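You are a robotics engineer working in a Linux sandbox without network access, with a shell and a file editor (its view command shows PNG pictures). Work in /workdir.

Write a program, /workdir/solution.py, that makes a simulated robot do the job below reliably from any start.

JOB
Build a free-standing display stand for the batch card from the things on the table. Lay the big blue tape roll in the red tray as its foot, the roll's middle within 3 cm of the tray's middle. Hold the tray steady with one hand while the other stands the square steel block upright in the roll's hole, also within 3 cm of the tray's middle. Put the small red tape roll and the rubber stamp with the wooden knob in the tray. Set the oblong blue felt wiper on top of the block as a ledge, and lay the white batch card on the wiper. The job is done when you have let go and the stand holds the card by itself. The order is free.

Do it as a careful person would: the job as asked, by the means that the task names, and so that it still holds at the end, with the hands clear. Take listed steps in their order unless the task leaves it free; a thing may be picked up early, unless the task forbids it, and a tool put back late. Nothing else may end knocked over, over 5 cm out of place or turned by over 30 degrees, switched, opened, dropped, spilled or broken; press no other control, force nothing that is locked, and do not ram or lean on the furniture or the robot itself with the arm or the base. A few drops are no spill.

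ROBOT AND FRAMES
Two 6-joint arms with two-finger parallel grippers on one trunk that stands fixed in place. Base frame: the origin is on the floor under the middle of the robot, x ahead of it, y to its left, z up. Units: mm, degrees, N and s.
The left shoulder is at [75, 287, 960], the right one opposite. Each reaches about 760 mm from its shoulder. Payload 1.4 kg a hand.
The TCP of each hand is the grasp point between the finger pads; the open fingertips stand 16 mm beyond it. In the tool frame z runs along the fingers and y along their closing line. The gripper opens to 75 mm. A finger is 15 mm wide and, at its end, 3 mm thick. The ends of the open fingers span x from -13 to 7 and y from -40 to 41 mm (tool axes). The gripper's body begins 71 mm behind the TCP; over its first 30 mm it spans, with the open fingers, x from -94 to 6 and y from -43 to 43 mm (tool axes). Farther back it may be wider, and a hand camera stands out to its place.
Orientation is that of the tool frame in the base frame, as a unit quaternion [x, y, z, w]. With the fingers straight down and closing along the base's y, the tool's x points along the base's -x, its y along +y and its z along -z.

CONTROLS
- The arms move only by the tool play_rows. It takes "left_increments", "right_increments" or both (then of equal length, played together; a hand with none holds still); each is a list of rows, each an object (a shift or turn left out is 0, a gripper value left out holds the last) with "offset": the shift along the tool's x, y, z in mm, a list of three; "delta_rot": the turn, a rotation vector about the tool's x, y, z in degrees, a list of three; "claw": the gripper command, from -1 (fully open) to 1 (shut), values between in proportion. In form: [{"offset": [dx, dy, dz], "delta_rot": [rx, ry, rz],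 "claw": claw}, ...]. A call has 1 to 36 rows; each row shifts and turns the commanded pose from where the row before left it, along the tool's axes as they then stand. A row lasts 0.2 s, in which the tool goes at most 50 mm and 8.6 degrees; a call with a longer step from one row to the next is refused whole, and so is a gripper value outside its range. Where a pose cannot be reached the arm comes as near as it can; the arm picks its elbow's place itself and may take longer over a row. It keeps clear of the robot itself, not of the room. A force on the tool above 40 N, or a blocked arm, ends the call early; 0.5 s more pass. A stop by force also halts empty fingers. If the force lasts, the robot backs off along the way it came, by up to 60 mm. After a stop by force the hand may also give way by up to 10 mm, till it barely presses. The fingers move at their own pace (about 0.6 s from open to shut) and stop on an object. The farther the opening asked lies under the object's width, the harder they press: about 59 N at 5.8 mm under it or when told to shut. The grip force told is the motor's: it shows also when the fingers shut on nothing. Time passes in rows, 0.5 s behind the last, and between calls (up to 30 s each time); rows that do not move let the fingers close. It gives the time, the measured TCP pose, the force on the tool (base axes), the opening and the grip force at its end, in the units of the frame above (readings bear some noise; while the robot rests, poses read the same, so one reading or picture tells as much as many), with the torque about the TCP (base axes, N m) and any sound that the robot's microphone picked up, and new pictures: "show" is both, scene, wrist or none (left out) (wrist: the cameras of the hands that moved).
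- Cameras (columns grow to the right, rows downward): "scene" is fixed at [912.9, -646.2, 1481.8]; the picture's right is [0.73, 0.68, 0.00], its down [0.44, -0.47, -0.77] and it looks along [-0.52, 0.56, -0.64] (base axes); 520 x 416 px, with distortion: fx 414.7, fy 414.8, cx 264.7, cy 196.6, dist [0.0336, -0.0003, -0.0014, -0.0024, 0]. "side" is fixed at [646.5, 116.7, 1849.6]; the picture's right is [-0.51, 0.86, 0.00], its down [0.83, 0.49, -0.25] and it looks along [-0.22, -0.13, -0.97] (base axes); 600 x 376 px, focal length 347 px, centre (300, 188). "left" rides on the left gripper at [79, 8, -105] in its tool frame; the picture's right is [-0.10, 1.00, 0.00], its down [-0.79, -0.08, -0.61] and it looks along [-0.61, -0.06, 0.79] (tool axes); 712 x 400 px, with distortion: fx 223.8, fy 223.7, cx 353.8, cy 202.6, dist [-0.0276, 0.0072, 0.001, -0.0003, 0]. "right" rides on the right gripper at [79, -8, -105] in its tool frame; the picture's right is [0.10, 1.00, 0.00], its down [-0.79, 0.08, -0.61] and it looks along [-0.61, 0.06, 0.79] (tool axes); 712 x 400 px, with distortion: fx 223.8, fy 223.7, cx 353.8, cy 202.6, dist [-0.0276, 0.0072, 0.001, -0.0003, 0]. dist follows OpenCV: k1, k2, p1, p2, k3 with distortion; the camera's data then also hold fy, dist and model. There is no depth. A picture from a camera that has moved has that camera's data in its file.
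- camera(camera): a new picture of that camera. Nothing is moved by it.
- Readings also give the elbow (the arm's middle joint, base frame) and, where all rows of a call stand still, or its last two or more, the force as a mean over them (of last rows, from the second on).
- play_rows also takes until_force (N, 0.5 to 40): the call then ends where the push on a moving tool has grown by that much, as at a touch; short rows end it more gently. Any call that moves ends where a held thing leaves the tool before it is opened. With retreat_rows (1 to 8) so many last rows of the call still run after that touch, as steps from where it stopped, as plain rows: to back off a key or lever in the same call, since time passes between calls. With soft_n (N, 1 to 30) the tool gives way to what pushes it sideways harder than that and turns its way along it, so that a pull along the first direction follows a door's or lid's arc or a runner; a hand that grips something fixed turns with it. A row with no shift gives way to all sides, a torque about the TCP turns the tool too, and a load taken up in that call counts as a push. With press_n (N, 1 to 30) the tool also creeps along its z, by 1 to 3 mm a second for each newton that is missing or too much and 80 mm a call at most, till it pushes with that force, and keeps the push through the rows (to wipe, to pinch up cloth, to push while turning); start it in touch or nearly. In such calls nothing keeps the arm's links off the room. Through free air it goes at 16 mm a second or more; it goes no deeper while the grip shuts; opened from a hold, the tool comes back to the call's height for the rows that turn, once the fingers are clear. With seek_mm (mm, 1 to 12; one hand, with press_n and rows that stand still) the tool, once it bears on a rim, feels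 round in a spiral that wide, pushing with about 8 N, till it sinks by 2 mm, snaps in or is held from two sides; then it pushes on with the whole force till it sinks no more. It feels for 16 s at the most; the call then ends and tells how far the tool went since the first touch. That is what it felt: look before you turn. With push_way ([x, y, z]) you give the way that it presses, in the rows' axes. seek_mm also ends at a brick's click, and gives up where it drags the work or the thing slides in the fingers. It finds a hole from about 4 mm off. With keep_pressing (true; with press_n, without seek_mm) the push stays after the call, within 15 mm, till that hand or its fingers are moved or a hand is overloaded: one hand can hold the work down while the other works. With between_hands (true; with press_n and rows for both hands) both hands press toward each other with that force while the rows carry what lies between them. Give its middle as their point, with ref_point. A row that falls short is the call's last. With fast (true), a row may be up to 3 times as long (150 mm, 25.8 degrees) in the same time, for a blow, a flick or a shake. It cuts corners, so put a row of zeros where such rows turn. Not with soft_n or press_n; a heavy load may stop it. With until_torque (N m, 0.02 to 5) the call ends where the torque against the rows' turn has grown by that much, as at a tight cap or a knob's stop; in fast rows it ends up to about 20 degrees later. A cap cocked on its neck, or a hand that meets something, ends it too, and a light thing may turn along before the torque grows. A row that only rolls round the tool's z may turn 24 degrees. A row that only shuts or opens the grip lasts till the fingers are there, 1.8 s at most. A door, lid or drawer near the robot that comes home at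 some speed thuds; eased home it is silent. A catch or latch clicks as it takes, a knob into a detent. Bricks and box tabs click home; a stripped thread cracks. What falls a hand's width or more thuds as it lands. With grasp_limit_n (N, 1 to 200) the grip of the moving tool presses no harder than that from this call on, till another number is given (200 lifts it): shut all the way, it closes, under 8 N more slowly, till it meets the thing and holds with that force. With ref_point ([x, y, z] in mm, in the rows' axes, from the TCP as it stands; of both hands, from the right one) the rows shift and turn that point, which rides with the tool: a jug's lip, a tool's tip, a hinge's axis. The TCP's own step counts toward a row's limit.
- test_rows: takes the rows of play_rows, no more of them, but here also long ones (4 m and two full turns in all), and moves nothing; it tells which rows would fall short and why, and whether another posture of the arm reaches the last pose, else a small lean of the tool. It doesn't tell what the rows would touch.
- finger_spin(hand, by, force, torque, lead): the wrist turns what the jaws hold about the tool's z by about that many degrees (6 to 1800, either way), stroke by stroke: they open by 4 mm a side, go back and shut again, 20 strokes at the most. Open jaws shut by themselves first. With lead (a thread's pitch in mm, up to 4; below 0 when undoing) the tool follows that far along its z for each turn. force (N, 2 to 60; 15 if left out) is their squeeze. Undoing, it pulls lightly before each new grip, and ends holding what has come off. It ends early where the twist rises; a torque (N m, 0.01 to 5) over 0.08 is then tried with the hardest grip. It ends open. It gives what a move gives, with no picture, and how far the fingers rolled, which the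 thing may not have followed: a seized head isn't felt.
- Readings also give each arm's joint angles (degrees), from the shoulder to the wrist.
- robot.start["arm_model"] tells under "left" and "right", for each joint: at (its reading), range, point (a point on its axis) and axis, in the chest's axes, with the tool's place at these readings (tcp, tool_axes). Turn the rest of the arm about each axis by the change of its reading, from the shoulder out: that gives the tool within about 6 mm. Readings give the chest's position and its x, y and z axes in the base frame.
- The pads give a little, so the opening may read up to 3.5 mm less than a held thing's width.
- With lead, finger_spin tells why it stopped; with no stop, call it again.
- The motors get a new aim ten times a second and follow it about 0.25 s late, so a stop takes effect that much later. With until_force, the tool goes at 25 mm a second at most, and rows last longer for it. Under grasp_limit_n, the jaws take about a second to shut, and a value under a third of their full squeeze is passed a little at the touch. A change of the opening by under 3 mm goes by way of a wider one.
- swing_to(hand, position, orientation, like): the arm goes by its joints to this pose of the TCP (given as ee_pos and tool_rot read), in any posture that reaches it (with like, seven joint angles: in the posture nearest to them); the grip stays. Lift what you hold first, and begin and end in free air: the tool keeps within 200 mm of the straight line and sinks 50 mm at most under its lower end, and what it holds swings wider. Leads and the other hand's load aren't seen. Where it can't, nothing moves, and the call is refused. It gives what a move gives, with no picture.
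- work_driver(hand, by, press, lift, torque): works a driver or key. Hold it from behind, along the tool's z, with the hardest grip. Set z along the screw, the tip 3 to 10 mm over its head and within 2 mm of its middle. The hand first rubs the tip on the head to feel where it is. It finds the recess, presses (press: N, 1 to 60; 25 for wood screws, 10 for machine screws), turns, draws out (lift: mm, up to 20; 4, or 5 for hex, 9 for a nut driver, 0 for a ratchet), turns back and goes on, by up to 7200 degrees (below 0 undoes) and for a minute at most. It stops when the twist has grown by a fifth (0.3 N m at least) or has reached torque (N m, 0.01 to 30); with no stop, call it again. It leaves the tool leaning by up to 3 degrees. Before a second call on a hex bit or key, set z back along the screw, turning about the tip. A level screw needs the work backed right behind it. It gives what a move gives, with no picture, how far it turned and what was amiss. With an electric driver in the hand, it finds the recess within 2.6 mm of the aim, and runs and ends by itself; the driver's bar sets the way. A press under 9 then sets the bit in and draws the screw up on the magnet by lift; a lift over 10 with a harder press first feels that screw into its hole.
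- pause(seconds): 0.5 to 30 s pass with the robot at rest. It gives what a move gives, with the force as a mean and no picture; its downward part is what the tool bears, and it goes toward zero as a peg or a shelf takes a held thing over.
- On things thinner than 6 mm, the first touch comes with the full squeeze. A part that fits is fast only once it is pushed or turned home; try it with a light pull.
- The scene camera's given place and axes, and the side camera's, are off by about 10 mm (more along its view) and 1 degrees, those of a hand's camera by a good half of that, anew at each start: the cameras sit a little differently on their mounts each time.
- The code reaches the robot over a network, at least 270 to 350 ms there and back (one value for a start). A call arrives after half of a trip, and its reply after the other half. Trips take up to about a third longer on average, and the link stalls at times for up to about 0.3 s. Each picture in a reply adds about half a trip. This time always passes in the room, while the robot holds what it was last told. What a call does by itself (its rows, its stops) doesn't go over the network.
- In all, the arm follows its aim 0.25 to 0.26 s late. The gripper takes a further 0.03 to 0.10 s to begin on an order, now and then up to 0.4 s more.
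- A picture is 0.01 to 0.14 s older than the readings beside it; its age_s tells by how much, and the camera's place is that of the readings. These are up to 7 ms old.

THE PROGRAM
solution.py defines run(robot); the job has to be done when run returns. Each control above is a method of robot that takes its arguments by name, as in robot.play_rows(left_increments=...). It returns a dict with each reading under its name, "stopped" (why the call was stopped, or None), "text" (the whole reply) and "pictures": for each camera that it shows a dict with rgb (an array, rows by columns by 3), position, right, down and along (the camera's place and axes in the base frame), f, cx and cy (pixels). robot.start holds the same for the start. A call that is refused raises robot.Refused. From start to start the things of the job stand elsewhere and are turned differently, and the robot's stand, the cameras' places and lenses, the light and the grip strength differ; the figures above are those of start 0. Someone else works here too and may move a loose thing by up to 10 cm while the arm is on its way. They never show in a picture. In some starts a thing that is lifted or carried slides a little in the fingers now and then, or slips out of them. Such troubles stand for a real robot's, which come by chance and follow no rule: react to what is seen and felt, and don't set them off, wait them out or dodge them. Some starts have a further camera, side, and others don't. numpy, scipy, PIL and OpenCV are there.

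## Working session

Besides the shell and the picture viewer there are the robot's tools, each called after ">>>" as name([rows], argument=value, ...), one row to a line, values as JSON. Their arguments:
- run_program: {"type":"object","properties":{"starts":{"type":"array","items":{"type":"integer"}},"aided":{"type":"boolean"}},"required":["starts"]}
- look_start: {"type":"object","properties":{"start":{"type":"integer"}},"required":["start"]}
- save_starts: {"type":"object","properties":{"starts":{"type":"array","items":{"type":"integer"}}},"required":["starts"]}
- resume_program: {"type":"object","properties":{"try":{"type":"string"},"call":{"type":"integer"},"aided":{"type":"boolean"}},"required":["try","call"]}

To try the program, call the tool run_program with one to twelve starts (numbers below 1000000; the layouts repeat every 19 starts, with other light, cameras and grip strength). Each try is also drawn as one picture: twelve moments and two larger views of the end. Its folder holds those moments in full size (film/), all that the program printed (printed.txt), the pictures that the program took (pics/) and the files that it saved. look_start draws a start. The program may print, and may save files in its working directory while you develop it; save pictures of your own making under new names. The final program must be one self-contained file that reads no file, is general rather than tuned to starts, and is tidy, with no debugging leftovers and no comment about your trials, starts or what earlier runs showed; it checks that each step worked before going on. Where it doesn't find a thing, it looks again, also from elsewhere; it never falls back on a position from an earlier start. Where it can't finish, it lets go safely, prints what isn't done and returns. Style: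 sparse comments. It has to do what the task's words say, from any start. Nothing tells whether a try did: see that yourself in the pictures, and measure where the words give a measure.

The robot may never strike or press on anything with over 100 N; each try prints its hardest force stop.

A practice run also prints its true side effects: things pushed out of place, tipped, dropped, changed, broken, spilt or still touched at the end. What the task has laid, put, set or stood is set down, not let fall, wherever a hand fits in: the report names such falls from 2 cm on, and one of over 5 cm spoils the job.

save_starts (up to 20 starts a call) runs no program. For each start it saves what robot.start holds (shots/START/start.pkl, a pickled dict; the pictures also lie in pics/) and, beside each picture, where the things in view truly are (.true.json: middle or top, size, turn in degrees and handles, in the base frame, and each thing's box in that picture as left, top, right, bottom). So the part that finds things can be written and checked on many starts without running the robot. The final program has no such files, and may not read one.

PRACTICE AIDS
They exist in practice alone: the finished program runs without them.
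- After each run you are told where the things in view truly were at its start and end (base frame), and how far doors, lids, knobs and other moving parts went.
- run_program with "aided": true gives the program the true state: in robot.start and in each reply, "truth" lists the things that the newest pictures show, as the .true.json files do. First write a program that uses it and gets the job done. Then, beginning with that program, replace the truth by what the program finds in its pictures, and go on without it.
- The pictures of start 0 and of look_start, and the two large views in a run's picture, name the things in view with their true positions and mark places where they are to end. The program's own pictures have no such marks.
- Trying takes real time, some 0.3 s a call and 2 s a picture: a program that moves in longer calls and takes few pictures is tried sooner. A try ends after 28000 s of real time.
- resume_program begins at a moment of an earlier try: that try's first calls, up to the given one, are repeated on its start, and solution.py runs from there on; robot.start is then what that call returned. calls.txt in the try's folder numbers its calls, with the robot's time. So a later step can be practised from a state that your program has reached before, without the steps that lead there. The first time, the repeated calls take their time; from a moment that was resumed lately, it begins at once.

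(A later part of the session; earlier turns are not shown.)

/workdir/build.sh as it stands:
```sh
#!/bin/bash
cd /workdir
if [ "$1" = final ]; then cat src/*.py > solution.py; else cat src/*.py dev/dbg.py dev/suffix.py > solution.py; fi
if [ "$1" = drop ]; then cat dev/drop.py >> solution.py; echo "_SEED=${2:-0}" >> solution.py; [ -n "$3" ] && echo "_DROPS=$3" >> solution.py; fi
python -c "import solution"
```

```bash
cd /workdir && cat src/b_vision.py
```

```text
# Pictures.

HUES = {'red': (-23, -15, 8, 18), 'blue': (190, 200, 290, 335), 'wood': (0, 14, 39, 46), 'green': (95, 110, 160, 175)}


class View:
    def __init__(self, camera, picture):
        self.camera = camera
        self.image = np.asarray(picture['rgb'], np.float32)
        self.focal = np.array([picture['f'], picture.get('fy', picture['f'])])
        self.centre = np.array([picture['cx'], picture['cy']])
        self.distortion = picture.get('dist', np.zeros(5))
        self.pose = np.eye(4)
        self.free = np.pad(np.ones(np.array(self.image.shape[:2]) - 8, np.float32), 4)
        pixels = self.image[::4, ::4].reshape(-1, 3)
        low, high = pixels.min(1), pixels.max(1)
        grey = np.vstack([pixels[(low > 50) & (high < 240) & (low > 0.55 * high)], np.ones((50, 3))])
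        self.white = 255 * np.median(grey / grey.mean(1, keepdims=True), 0)
        self.maps = {}

    def project(self, points):
        x, y, z = np.moveaxis((points - self.pose[:3, 3]) @ self.pose[:3, :3], -1, 0)
        x, y = (np.where(z > 10, np.clip(v / np.maximum(z, 10), -2.5, 2.5), 2.5) for v in (x, y))
        k1, k2, p1, p2, k3 = self.distortion
        r = x * x + y * y
        gain = 1 + r * (k1 + r * (k2 + r * k3)) + 2 * (p1 * y + p2 * x)
        return np.stack([x * gain + p2 * r, y * gain + p1 * r], -1) * self.focal + self.centre

    def trace(self, points, steps):
        """Pixels, outward normals and lengths of pieces of outline."""
        pixels = self.project(points)
        along = (self.project(points + steps * 0.01) - pixels) * 100
        length = np.minimum(norm(along, axis=1), 8) * (sample(self.free, pixels) > 0.99)
        return pixels, unit(along[:, ::-1] * [-1, 1]), length

    def cover(self, spheres):
        spheres = spheres[(spheres[:, :3] - self.pose[:3, 3]) @ self.pose[:3, 2] > 15]
        if len(spheres):
            angles = np.arange(8) * np.pi / 4
            ring = np.c_[np.cos(angles), np.sin(angles)] @ self.pose[:3, :2].T
            pixels = self.project(spheres[:, None, :3] + (spheres[:, None, 3:] + 2) * ring)
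            cv2.fillConvexPoly(self.free, cv2.convexHull(pixels.reshape(-1, 2).round().astype(np.int32)), 0)

    def likeness(self, colour, rgb):
        hue, saturation, value = cv2.split(cv2.cvtColor((rgb / self.white).astype(np.float32), cv2.COLOR_RGB2HSV))
        if colour == 'dark':
            return ramp(value, 0.36, 0.26)
        if colour == 'white':
            return ramp(value, 0.5, 0.7) * ramp(saturation, 0.36, 0.26)
        a, b, c, d = HUES[colour]
        hue = (hue - a) % 360 + a
        return ramp(hue, a, b) * ramp(hue, d, c) * ramp(saturation, 0.24, 0.4) * ramp(value, 0.03, 0.09)

    def map(self, colour, blur=0):
        """How much each pixel looks like the colour; for steel, the direction of its edge (angle doubled)."""
        if (colour, blur) not in self.maps:
            if blur:
                result = cv2.GaussianBlur(self.map(colour), (0, 0), blur)
            elif colour == 'steel':
                smooth = cv2.GaussianBlur(self.image, (0, 0), 0.7)
                gx, gy = (cv2.Sobel(smooth, -1, *order, scale=1 / 8) for order in ((1, 0), (0, 1)))
                xx, yy, xy = (cv2.GaussianBlur(g.mean(2), (0, 0), 0.8) for g in (gx * gx, gy * gy, gx * gy))
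                floor = 4 + 0.25 * cv2.GaussianBlur(xx + yy, (0, 0), 2.5)
                result = np.dstack([xx - yy, 2 * xy]) / (xx + yy + floor)[..., None]
            else:
                result = self.likeness(colour, self.image)
            self.maps[colour, blur] = result
        return self.maps[colour, blur]

    def support(self, colour, pixels, normals, blur=0):
        """How much the picture looks like such a thing's outline there, up to 1."""
        step = normals * (1.5 + blur)
        if colour in HUES:
            return sample(self.map(colour, blur), pixels - step) - sample(self.map(colour, blur), pixels + step)
        field = sample(self.map('steel', blur), pixels)
        x, y = np.moveaxis(normals, -1, 0)
        along = field[..., 0] * (x * x - y * y) + field[..., 1] * 2 * x * y
        askew = np.abs(field[..., 1] * (x * x - y * y) - field[..., 0] * 2 * x * y)
        edge = np.maximum(along - 0.5 * askew, -0.25) * (1.35 + 0.3 * blur)
        return edge if colour == 'steel' else edge * sample(self.map(colour, blur), pixels - 1.5 * step)

    def nearest_edges(self, colour, pixels, normals, reach):
        """How far along each normal the outline lies, and where there is one."""
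        offsets = np.arange(-reach - 3, reach + 3.1, 0.5)
        line = pixels[:, None] + normals[:, None] * offsets[:, None]
        sideways = (normals[:, ::-1] * [-1, 1])[:, None]
        spread = (-1, 0, 1) if colour in HUES else (-2.4, -1.2, 0, 1.2, 2.4)
        profile = np.mean([sample(self.image, line + k * sideways) for k in spread], 0)
        change = norm(profile[:, 7:-5] - profile[:, 5:-7], axis=2)
        score = np.sqrt(change)
        if colour != 'steel':
            like = self.likeness(colour, profile)
            inside, outside = like[:, :-12] + like[:, 2:-10], like[:, 12:] + like[:, 10:-2]
            score *= np.maximum(inside - outside, 0) if colour in HUES else inside / 2
        peak = (change[:, 1:-1] >= change[:, 2:]) & (change[:, 1:-1] > change[:, :-2])
        score, offsets = score[:, 1:-1] * peak, offsets[7:-7]
        row, best = np.arange(len(score)), (score * np.exp(-0.5 * (offsets / reach)**2)).argmax(1)
        a, b, c = (change[row, best + k] for k in range(3))
        return offsets[best] + np.clip(0.25 * (c - a) / (np.abs(2 * b - a - c) + 1e-6), -0.3, 0.3), score[row, best] > 2


def ramp(values, zero, one):
    return np.clip((values - zero) / (one - zero), 0, 1)


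def sample(image, pixels):
    flat = pixels.reshape(-1, 2).astype(np.float32)
    table = np.pad(flat, ((0, 256 - len(flat) % 256), (0, 0))).reshape(-1, 256, 2)
    values = cv2.remap(image, table, None, cv2.INTER_LINEAR, borderMode=cv2.BORDER_REPLICATE)
    return values.reshape((-1,) + image.shape[2:])[:len(flat)].reshape(pixels.shape[:-1] + image.shape[2:])


class Fit:
    """A shape's outline laid on a picture, starting from a pose with a known spread."""

    def __init__(self, world, view, name, frame, spread):
        self.world, self.view, self.name, self.frame = world, view, name, frame
        self.colour = SHAPES[name].colour
        self.spread = spread + np.diag(MODEL_ERROR**2)
        self.twist = np.zeros(6)
        self.quality = self.weakest = self.surprise = 0.0
        self.in_view = self.outline()
        if self.in_view:
            self.refine(self.search())

    def outline(self):
        frame = nudged(self.frame, self.twist)
        points, self.pixels, self.normals, self.length, self.share = self.world.outline(self.view, self.name, frame)
        if len(points) < 10 or self.length.sum() < 20 or self.share < 0.15:
            return False
        levers = points - frame[:3, 3]
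        moves = [np.cross(axis, levers) * DEG for axis in np.eye(3)] + list(np.eye(3))
        self.flow = np.stack([self.view.project(points + 0.01 * move) - self.pixels for move in moves], -1) * 100
        self.slopes = np.einsum('ni,nij->nj', self.normals, self.flow)
        return True

    def search(self):
        root = np.linalg.cholesky(self.spread)
        play = np.sqrt(((self.slopes @ root)**2).sum(1).mean())
        draws = np.random.default_rng(0).normal(size=(1500, 6)) * np.linspace(0, 1, 1500)[:, None]**0.25
        scale, best = 1.5, np.zeros(6)
        while scale * play > 2.5:
            tries = best + scale * draws
            few = slice(None, None, 1 + len(self.pixels) // 70)
            pixels = self.pixels[few] + np.tensordot(tries @ root.T - self.twist, self.flow[few], (1, 2))
            support = self.view.support(self.colour, pixels, self.normals[few], min(int(scale * play / 7), 5))
            best = tries[np.argmax(np.average(support, 1, self.length[few]) - 0.003 * (tries**2).sum(1))]
            self.twist = root @ best
            if not self.outline():
                break
            scale *= 0.4
        return play

    def refine(self, play):
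        stiffness = inv(self.spread)
        for reach in (10, 6, 4, 3, 3) if play > 6 and self.colour in HUES else (4, 3, 3):
            if not self.outline():
                return
            offsets, found = self.view.nearest_edges(self.colour, self.pixels, self.normals, reach)
            aims = offsets + self.slopes @ self.twist
            trust = found * self.length / (2 + self.length.sum() / 150)
            for tolerance in (reach / 2, reach / 3, reach / 4):
                weights = trust / (1 + ((aims - self.slopes @ self.twist) / tolerance)**2)**2
                # Blur and glare may swell or shrink the whole outline.
                weighted = (self.slopes - weights @ self.slopes / (weights.sum() + 10)).T * weights
                self.information, self.evidence = weighted @ self.slopes, weighted @ aims
                self.twist = solve(stiffness + self.information, self.evidence)
        close = found & (np.abs(aims - self.slopes @ self.twist) < 1 + 0.5 * np.abs(self.flow[..., 3:]).max((1, 2)))
        support = self.view.support(self.colour, self.pixels + self.normals * offsets[:, None], self.normals)
        good, weighted = close * ramp(support, 0.1, 0.4), self.normals.T * self.length
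        self.quality = np.average(good, weights=self.length)
        # The quality of the edges that run in the least supported direction.
        self.weakest = eigvalsh(weighted * good @ self.normals + 0.9 * np.eye(2), weighted @ self.normals + 2 * np.eye(2))[0]
        self.surprise = self.twist @ stiffness @ self.twist


# What is known of the room.

MODEL_ERROR = np.array([0.2, 0.2, 0.2, 0.5, 0.5, 0.5])
ON_TABLE = np.array([0, 0, 0.8, 1, 1, 0])
FALLEN = np.array([0.8, 0.8, 0.8, 1, 1, 0.6])
IN_HAND = np.array([0.6, 1, 0.6, 0.6, 0.3, 0.6])
JOINT_PLAY = np.array([0.25, 0.2, 0.25, 0.35, 0.35, 0.35])
BENCH = (330, 800, -680, 600)
CONVINCING = 0.15
FALLEN_RESTS = ((0, 0), (0, 25), (25, 0), (54, 0), (68, 0), (90, 0), (90, 25))


def freedom(name, fallen):
    return FALLEN if fallen else ON_TABLE * [1, 1, len(SHAPES[name].yaws) > 1, 1, 1, 1]


class World:
    """A Kalman filter over the things' poses and the errors of the cameras and arms."""

    def __init__(self, start):
        self.value, self.parent, self.slot, self.last = {}, {}, {}, {}
        self.covariance = np.zeros((0, 0))
        self.joints = {hand: read_joints(start, hand) for hand in SIDE}
        self.gap = {hand: start[hand + '_finger_gap'] for hand in SIDE}
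        self.load = dict.fromkeys(SIDE, 0.0)
        self.mount = {hand: inv(read_pose(start, hand)) @ camera_pose(start['pictures'][hand]) for hand in SIDE}
        self.views, self.seen, self.missed, self.fallen = [], set(), set(), set()
        for hand in SIDE:
            self.add_arm(hand)
            self.put(hand + ' camera', self.mount[hand], [0.35, 0.35, 0.35, 5, 3, 5], hand)
            self.put(hand + ' fingers', np.eye(4), np.zeros(6), hand)

    def add_arm(self, hand):
        self.put(hand + ' base', shift(300, 300 * SIDE[hand], 960), [0.3, 0.3, 0.3, 8, 8, 8])
        self.put(hand + ' offsets', np.zeros(6), [0.6, 1, 1.7, 3, 1.5, 2.3])
        self.put(hand + ' play', np.zeros(6), JOINT_PLAY)
        self.put(hand + ' give', np.zeros(6), np.full(6, 0.15))
        self.put(hand, np.eye(4), [0.2, 0.2, 0.2, 5, 5, 5], hand + ' wrist')
        # The joints' offsets turn the hand much more than they shift it.
        frames = links(hand, [0, 30, 80, 50, 0, 0])
        mix = np.eye(len(self.covariance))
        mix[self.slot[hand + ' base'], self.slot[hand + ' offsets']][3:] = -joint_twists(frames, frames[-1][:3, 3]).T[3:]
        self.covariance = mix @ self.covariance @ mix.T

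    def put(self, name, value, sigma, parent=None):
        if name not in self.slot:
            self.slot[name] = slice(len(self.covariance), len(self.covariance) + 6)
            self.covariance = np.pad(self.covariance, (0, 6))
        self.value[name], self.parent[name] = value, parent
        self.covariance[self.slot[name]] = self.covariance[:, self.slot[name]] = 0
        self.loosen(name, sigma)
        self.frames = {}

    def loosen(self, name, sigma):
        self.covariance[self.slot[name], self.slot[name]] += np.diag(np.square(sigma))

    def freedom(self, name):
        return IN_HAND if self.parent.get(name) else freedom(name, name in self.fallen)

    def forget(self, name):
        self.last[name] = self.frame(name)
        del self.value[name], self.parent[name]
        self.frames = {}

    def solids(self):
        return [name for name in SHAPES if name in self.value and SHAPES[name].parts]

    def distance(self, points, names):
        nearest = np.full(points.shape[:-1], 999.0)
        for name in names:
            local = apply(inv(self.frame(name)), points)
            for part in SHAPES[name].parts:
                nearest = np.minimum(nearest, part.distance(local))
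        return nearest

    def in_tray(self, points):
        return (np.abs(apply(inv(self.frame('tray')), points)) < SHAPES['tray'].parts[0].half)[..., :2].all(-1)

    def joint_errors(self, hand, q):
        give = self.value[hand + ' give'] * sag(hand, q) * self.load[hand] if self.load[hand] else 0
        return self.value[hand + ' offsets'] + self.value[hand + ' play'] + give

    def base(self, hand):
        return self.value[hand + ' base'] @ shift(-300, -300 * SIDE[hand], -960)

    def links(self, hand, q):
        """Where the links and the tool truly are when the joints read q."""
        frames = [self.base(hand) @ frame for frame in links(hand, q + self.joint_errors(hand, q))]
        return frames[:6] + [frames[6] @ self.value[hand]]

    def joints_for(self, hand, tool):
        q = joints_for(hand, inv(self.base(hand)) @ tool @ inv(self.value[hand]))
        return q - self.joint_errors(hand, q)

    def spheres(self, hand, frames=None, gap=None):
        frames = frames or self.links(hand, self.joints[hand])
        return [placed(frames[link], group) for link, group in arm_pieces(hand, gap or self.gap[hand])]

    def frame(self, name):
        if name is None:
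            return np.eye(4)
        if name not in self.frames:
            self.frames[name] = (self.links(name, self.joints[name])[6] if name in SIDE
                                 else self.frame(self.parent[name]) @ self.value[name])
        return self.frames[name]

    def jacobian(self, name, point):
        """How a frame turns, and shifts at the point, with each number of the state."""
        result = np.zeros((6, len(self.covariance)))
        while name:
            frame = self.frame(name)
            axes = frame[:3, :3] @ self.value[name][:3, :3].T
            result[:, self.slot[name]] = np.block([[axes, 0 * axes],
                                                   [np.cross(axes.T, point - frame[:3, 3]).T * DEG, axes]])
            if name in SIDE:
                twists = joint_twists(self.links(name, self.joints[name]), point).T
                result[:, self.slot[name + ' offsets']] = result[:, self.slot[name + ' play']] = twists
                result[:, self.slot[name + ' give']] = twists * sag(name, self.joints[name]) * self.load[name]
            name = name + ' base' if name in SIDE else self.parent[name]
        return result

    def sense(self, reply):
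        for hand in SIDE:
            self.gap[hand] = reply[hand + '_finger_gap']
            self.track(hand, read_pose(reply, hand))

    def track(self, hand, tool):
        q, play = joints_for(hand, tool), hand + ' play'
        kept = np.exp(-np.abs(q - self.joints[hand]).max() / 25)
        self.value[play] = self.value[play] * kept
        self.covariance[self.slot[play]] *= kept
        self.covariance[:, self.slot[play]] *= kept
        self.loosen(play, JOINT_PLAY * np.sqrt(1 - kept**2))
        self.joints[hand], self.frames = q, {}

    def outline(self, view, name, frame):
        shape, eye = SHAPES[name], view.pose[None, :3, 3]
        _, points, steps, rim = shape.outline(apply(inv(frame), eye))
        points, sizes = apply(frame, points), norm(steps, axis=1)
        pixels, normals, length = view.trace(points, steps @ frame[:3, :3].T)
        shown = length > 0
        behind = points + unit(points - eye) * 300 * rim[:, None]
        for other in {name, *self.solids()} if shape.parts and shown.any() else ():
            back = inv(frame if other == name else self.frame(other))
            ends = apply(back, behind if SHAPES[other].colour == shape.colour else points)
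            for part in SHAPES[other].parts[:1 if other == name == 'machine' else None]:
                if part.coloured or other != name:
                    shown &= ~part.hides(apply(back, eye)[0], ends)
        return points[shown], pixels[shown], normals[shown], length[shown], sizes[shown].sum() / (sizes.sum() + 1e-9)

    def observe(self, view, name):
        camera, frame = view.camera + ' camera', self.frame(name)
        view.pose = self.frame(camera)
        relative = self.jacobian(name, frame[:3, 3]) - self.jacobian(camera, frame[:3, 3])
        fit = Fit(self, view, name, frame, relative @ self.covariance @ relative.T)
        if not fit.in_view:
            return
        if name in THINGS and (fit.quality < 0.7 or fit.surprise > 20):
            sigma = 12 * self.freedom(name)
            slack = relative[:, self.slot[name]] * sigma
            moved = Fit(self, view, name, frame, fit.spread + slack @ slack.T)
            clear = moved.share > 0.35 and moved.length.sum() > (60 if fit.colour in HUES else 200)
            better = moved.quality > fit.quality + (0.2 if fit.surprise < 20 else -0.05)
            if clear and better and moved.quality > 0.65 and moved.surprise < 20:
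                self.loosen(name, sigma)
                fit = moved
        if fit.quality > 0.5 and fit.surprise < 30:
            self.absorb(relative, fit)
            view.pose = self.frame(camera)
            self.seen.add((name, view.camera))
        elif fit.share > 0.4 and (fit.quality < 0.4 or fit.surprise > 30):
            self.missed.add(name)
        return fit

    def absorb(self, relative, fit):
        cross = self.covariance @ relative.T
        gain = cross @ inv(np.eye(6) + fit.information @ (relative @ cross + np.diag(MODEL_ERROR**2)))
        change = gain @ fit.evidence
        self.covariance -= gain @ fit.information @ cross.T
        self.covariance = (self.covariance + self.covariance.T) / 2
        for name, value in self.value.items():
            step = change[self.slot[name]]
            self.value[name] = value + step if value.ndim == 1 else nudged(value, step)
        self.frames = {}

    def look(self, pictures):
        self.seen, self.missed = set(), set()
        self.views = [View(camera, picture) for camera, picture in pictures.items()]
        for hand in SIDE.keys() & pictures.keys():
            self.track(hand, camera_pose(pictures[hand]) @ inv(self.mount[hand]))
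        known = [name for name in THINGS if name in self.value]
        for name in known:
            self.loosen(name, self.freedom(name) * (1 if self.parent[name] in SIDE else 0.3))
        for view in self.views:
            if view.camera + ' camera' not in self.value:
                self.put(view.camera + ' camera', camera_pose(pictures[view.camera]), [0.7, 0.7, 0.7, 9, 9, 10])
            if self.gap.get(view.camera, 0) > 74:
                self.observe(view, view.camera + ' fingers')
            view.pose = self.frame(view.camera + ' camera')
            for hand in SIDE:
                for group in self.spheres(hand)[:3 if hand == view.camera else None]:
                    view.cover(group)
            for name in known:
                self.observe(view, name)

    def candidates(self, name, views, rest, region):
        """The poses in the region at which the views look most like the thing."""
        shape = SHAPES[name]
        yaws = shape.yaws if rest[2, 2] > 0.99 else range(0, 360, 12)
        x, y = grid(np.arange(*region[:2], 5.0), np.arange(*region[2:], 5.0))
        spots = np.c_[x, y, np.full(len(x), TABLE)]
        if name != 'tray' and 'tray' in self.value:
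            spots[:, 2] += TRAY_FLOOR * self.in_tray(spots)
        middle = apply(rest, np.array([[0, 0, shape.height / 2]]))
        spots = spots[self.distance(spots + middle, set(self.solids()) - {name, 'tub'}) > 8]
        if shape.colour != 'steel':
            probes = shape.edges[::len(shape.edges) // 16, :3]
            like = sum(weight * sample(v.map(shape.colour, 1) * v.free,
                                       v.project(apply(rest, probes * [size, size, 1]) + spots[:, None])).mean(1)
                       for v in views for size, weight in ((0.7, 1), (1.8, -0.8 * (shape.colour in HUES))))
            spots = spots[np.argsort(-like)[:1500 if shape.colour in HUES else 8000]]
        scores = np.zeros((len(yaws), len(spots)))
        for view in views:
            near = np.nonzero(np.abs(view.project(spots + rest[:3, 3]) / view.centre - 1).max(1) < 1.2)[0]
            for k, yaw in enumerate(yaws):
                frame = turn(z=yaw) @ rest
                which, points, steps, _ = shape.outline(apply(inv(frame), view.pose[:3, 3] - spots[near]), 3)
                pixels, normals, length = view.trace(apply(frame, points) + spots[near][which], steps @ frame[:3, :3].T)
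                support = view.support(shape.colour, pixels, normals, 1)
                scores[k, near] += (np.bincount(which, support * length, len(near))
                                    / (np.bincount(which, length, len(near)) + 15))
        best, found = scores.max(0), []
        for _ in range(6):
            i = best.argmax()
            found.append(shift(*spots[i]) @ turn(z=yaws[scores[:, i].argmax()]) @ rest)
            best[norm(spots - spots[i], axis=1) < 20] = -np.inf
        return found

    def judge(self, name, views, frame, doubt):
        """How strongly the views speak for the thing being about there, and its best pose."""
        spread = np.diag(np.square(np.maximum(doubt, [0, 0, 0, 0, 0, doubt[3] / 2]) + 0.3))
        fits = [fit for fit in (Fit(self, view, name, frame, spread) for view in views) if fit.in_view]
        vote = sum((fit.weakest - 0.32) * fit.share * min(fit.length.sum() / 100, 2)**0.5 for fit in fits)
        good = [fit for fit in fits if fit.quality > 0.45]
        twist = solve(sum((fit.information for fit in good), inv(spread)), sum((fit.evidence for fit in good), np.zeros(6)))
        return vote, nudged(frame, twist * (doubt > 0))

    def likeliest(self, name, views, rests, region, fallen):
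        found = []
        for rest in rests:
            for frame in self.candidates(name, views, SHAPES[name].resting(*rest), region):
                for doubt in [5, 1.3] if self.solids() else [18]:
                    vote, frame = self.judge(name, views, frame, doubt * freedom(name, fallen))
                found.append((vote * (0.85 if fallen else 1), frame, fallen))
        return max(found, key=lambda result: result[0])

    def find(self, name, views, enough=2 * CONVINCING):
        """Searches the views for the thing, unless they show it where it is known to be. Gives the likeliest pose."""
        known = None
        if name in self.value:
            known = self.judge(name, views, self.frame(name), 2 * self.freedom(name))[0]
            if known > CONVINCING:
                return self.frame(name)
            self.last[name] = self.frame(name)
        vote, frame, fallen = self.likeliest(name, views, [(0, SHAPES['tub'].height * (name == 'card'))], BENCH, False)
        for spin in (0, 90, 45, 135) if name in self.last else ():
            if spin == 0 or (vote < 1 and spin < max(SHAPES[name].yaws)):
                region = np.repeat(self.last[name][:2, 3], 2) + [-150, 150, -150, 150]
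                result = self.likeliest(name, views, [(*rest, spin) for rest in FALLEN_RESTS], region, True)
                if result[0] > vote:
                    vote, frame, fallen = result
        if vote > enough:
            self.lay(name, frame, 10, fallen)
            for view in self.views:
                self.observe(view, name)
        elif known is not None and known < -2 * CONVINCING:
            self.forget(name)
        return frame

    def lay(self, name, frame, doubt, fallen=False):
        self.put(name, frame, doubt * freedom(name, fallen))
        self.fallen = self.fallen | {name} if fallen else self.fallen - {name}


def camera_pose(picture):
    frame = shift(*picture['position'])
    frame[:3, :3] = Rotation.from_matrix(np.array([picture[k] for k in ('right', 'down', 'along')]).T).as_matrix()
    return frame
```

```bash
cd /workdir && ./build.sh final && wc solution.py && cp -r src old/src_v8 && grep -n "truth\|open(\|imwrite\|save" solution.py; cat dev/suffix.py | head -40; wc dev/dbg.py
```

```text
 1355  7889 65831 solution.py


# ---- development logging
import pickle, time, copy, traceback, builtins, os
_T={}; _REC=[]; _N=[0]
MOST_ATTEMPTS=5
def note(*a):
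    with open('log.txt','a') as f: builtins.print(*a,file=f)
def print(*a): note('PRINT',*a); builtins.print(*a)
class _Rob:
    def __init__(s,r): s.r=r; s.start=r.start; s.Refused=r.Refused; s.n=0; s.tr(r.start)
    def tr(s,r):
        if r.get('truth'): _T.update({t['name']:t for t in r['truth'] if t['name'] in NAMES})
    def __getattr__(s,k):
        def f(**kw):
            s.n+=1
            if k!='camera': _T.clear()
            try: r=getattr(s.r,k)(**kw)
            except s.Refused as e: note('REFUSED',k,e); raise
            if k=='camera': s.tr(r)
            hs=[h for h in SIDE if h+'_increments' in kw or kw.get('hand')==h]
            odd=[l for l in r['text'].split('\n') if not l.startswith(('time','left_','right_','chest','left joints allow','right joints allow','stops so far','stopped in'))]
            for h in hs:
                a=_J.arms[h]; q=read_joints(r,h)
                note('#%d t%.1f %s %s'%(s.n,r['time'],h,len(kw[h+'_increments']) if k=='play_rows' else 'swing'),'pos',np.array(r[h+'_ee_pos']).round().astype(int),'q',q.round().astype(int),'lag',(a.aim-q).round(1),'mm',links(h,q)[6][:3,3]-links(h,a.aim)[6][:3,3],'F',np.array(r[h+'_force']).round().astype(int),'gap',r[h+'_finger_gap'],r[h+'_grip_force'])
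                _REC.append(dict(n=s.n,h=h,q=q,aim=a.aim.copy(),cmd=joints_for(h,a.command),head=a.heading.copy(),load=_J.world.load[h],held=a.held,bias=a.bias.copy(),k=k,t=r['time']))
            if (odd and k!='camera') or r.get('stopped'): note('  ODD #%d'%s.n,k,r.get('stopped'),odd)
            return r
        return f
_obs=World.observe; _look=World.look; _find=World.find; _judge=World.judge; _Q=[]; _V=[]
def _o(w,v,m):
    f=_obs(w,v,m)
    if f: _Q.append('%s:%s %.2f/%d/%d%s'%(v.camera[:2],m[:5],f.quality,f.length.sum(),f.surprise,'' if (m,v.camera) in w.seen else '!'))
    return f
def _l(w,pics):
    _Q.clear(); _N[0]+=1
    st={k:copy.deepcopy(v) for k,v in w.__dict__.items() if k not in('views',)}
    pickle.dump(dict(state=st,pics={c:dict(p,rgb=cv2.imencode('.png',p['rgb'])[1]) for c,p in pics.items()},truth=dict(_T)),open('look%03d.pkl'%_N[0],'wb'))
    _look(w,pics); note('  L%d'%_N[0],' '.join(_Q))
    if _T: note('     err',fmt(errs(w,_T.values())))
  19   85 1329 dev/dbg.py
```

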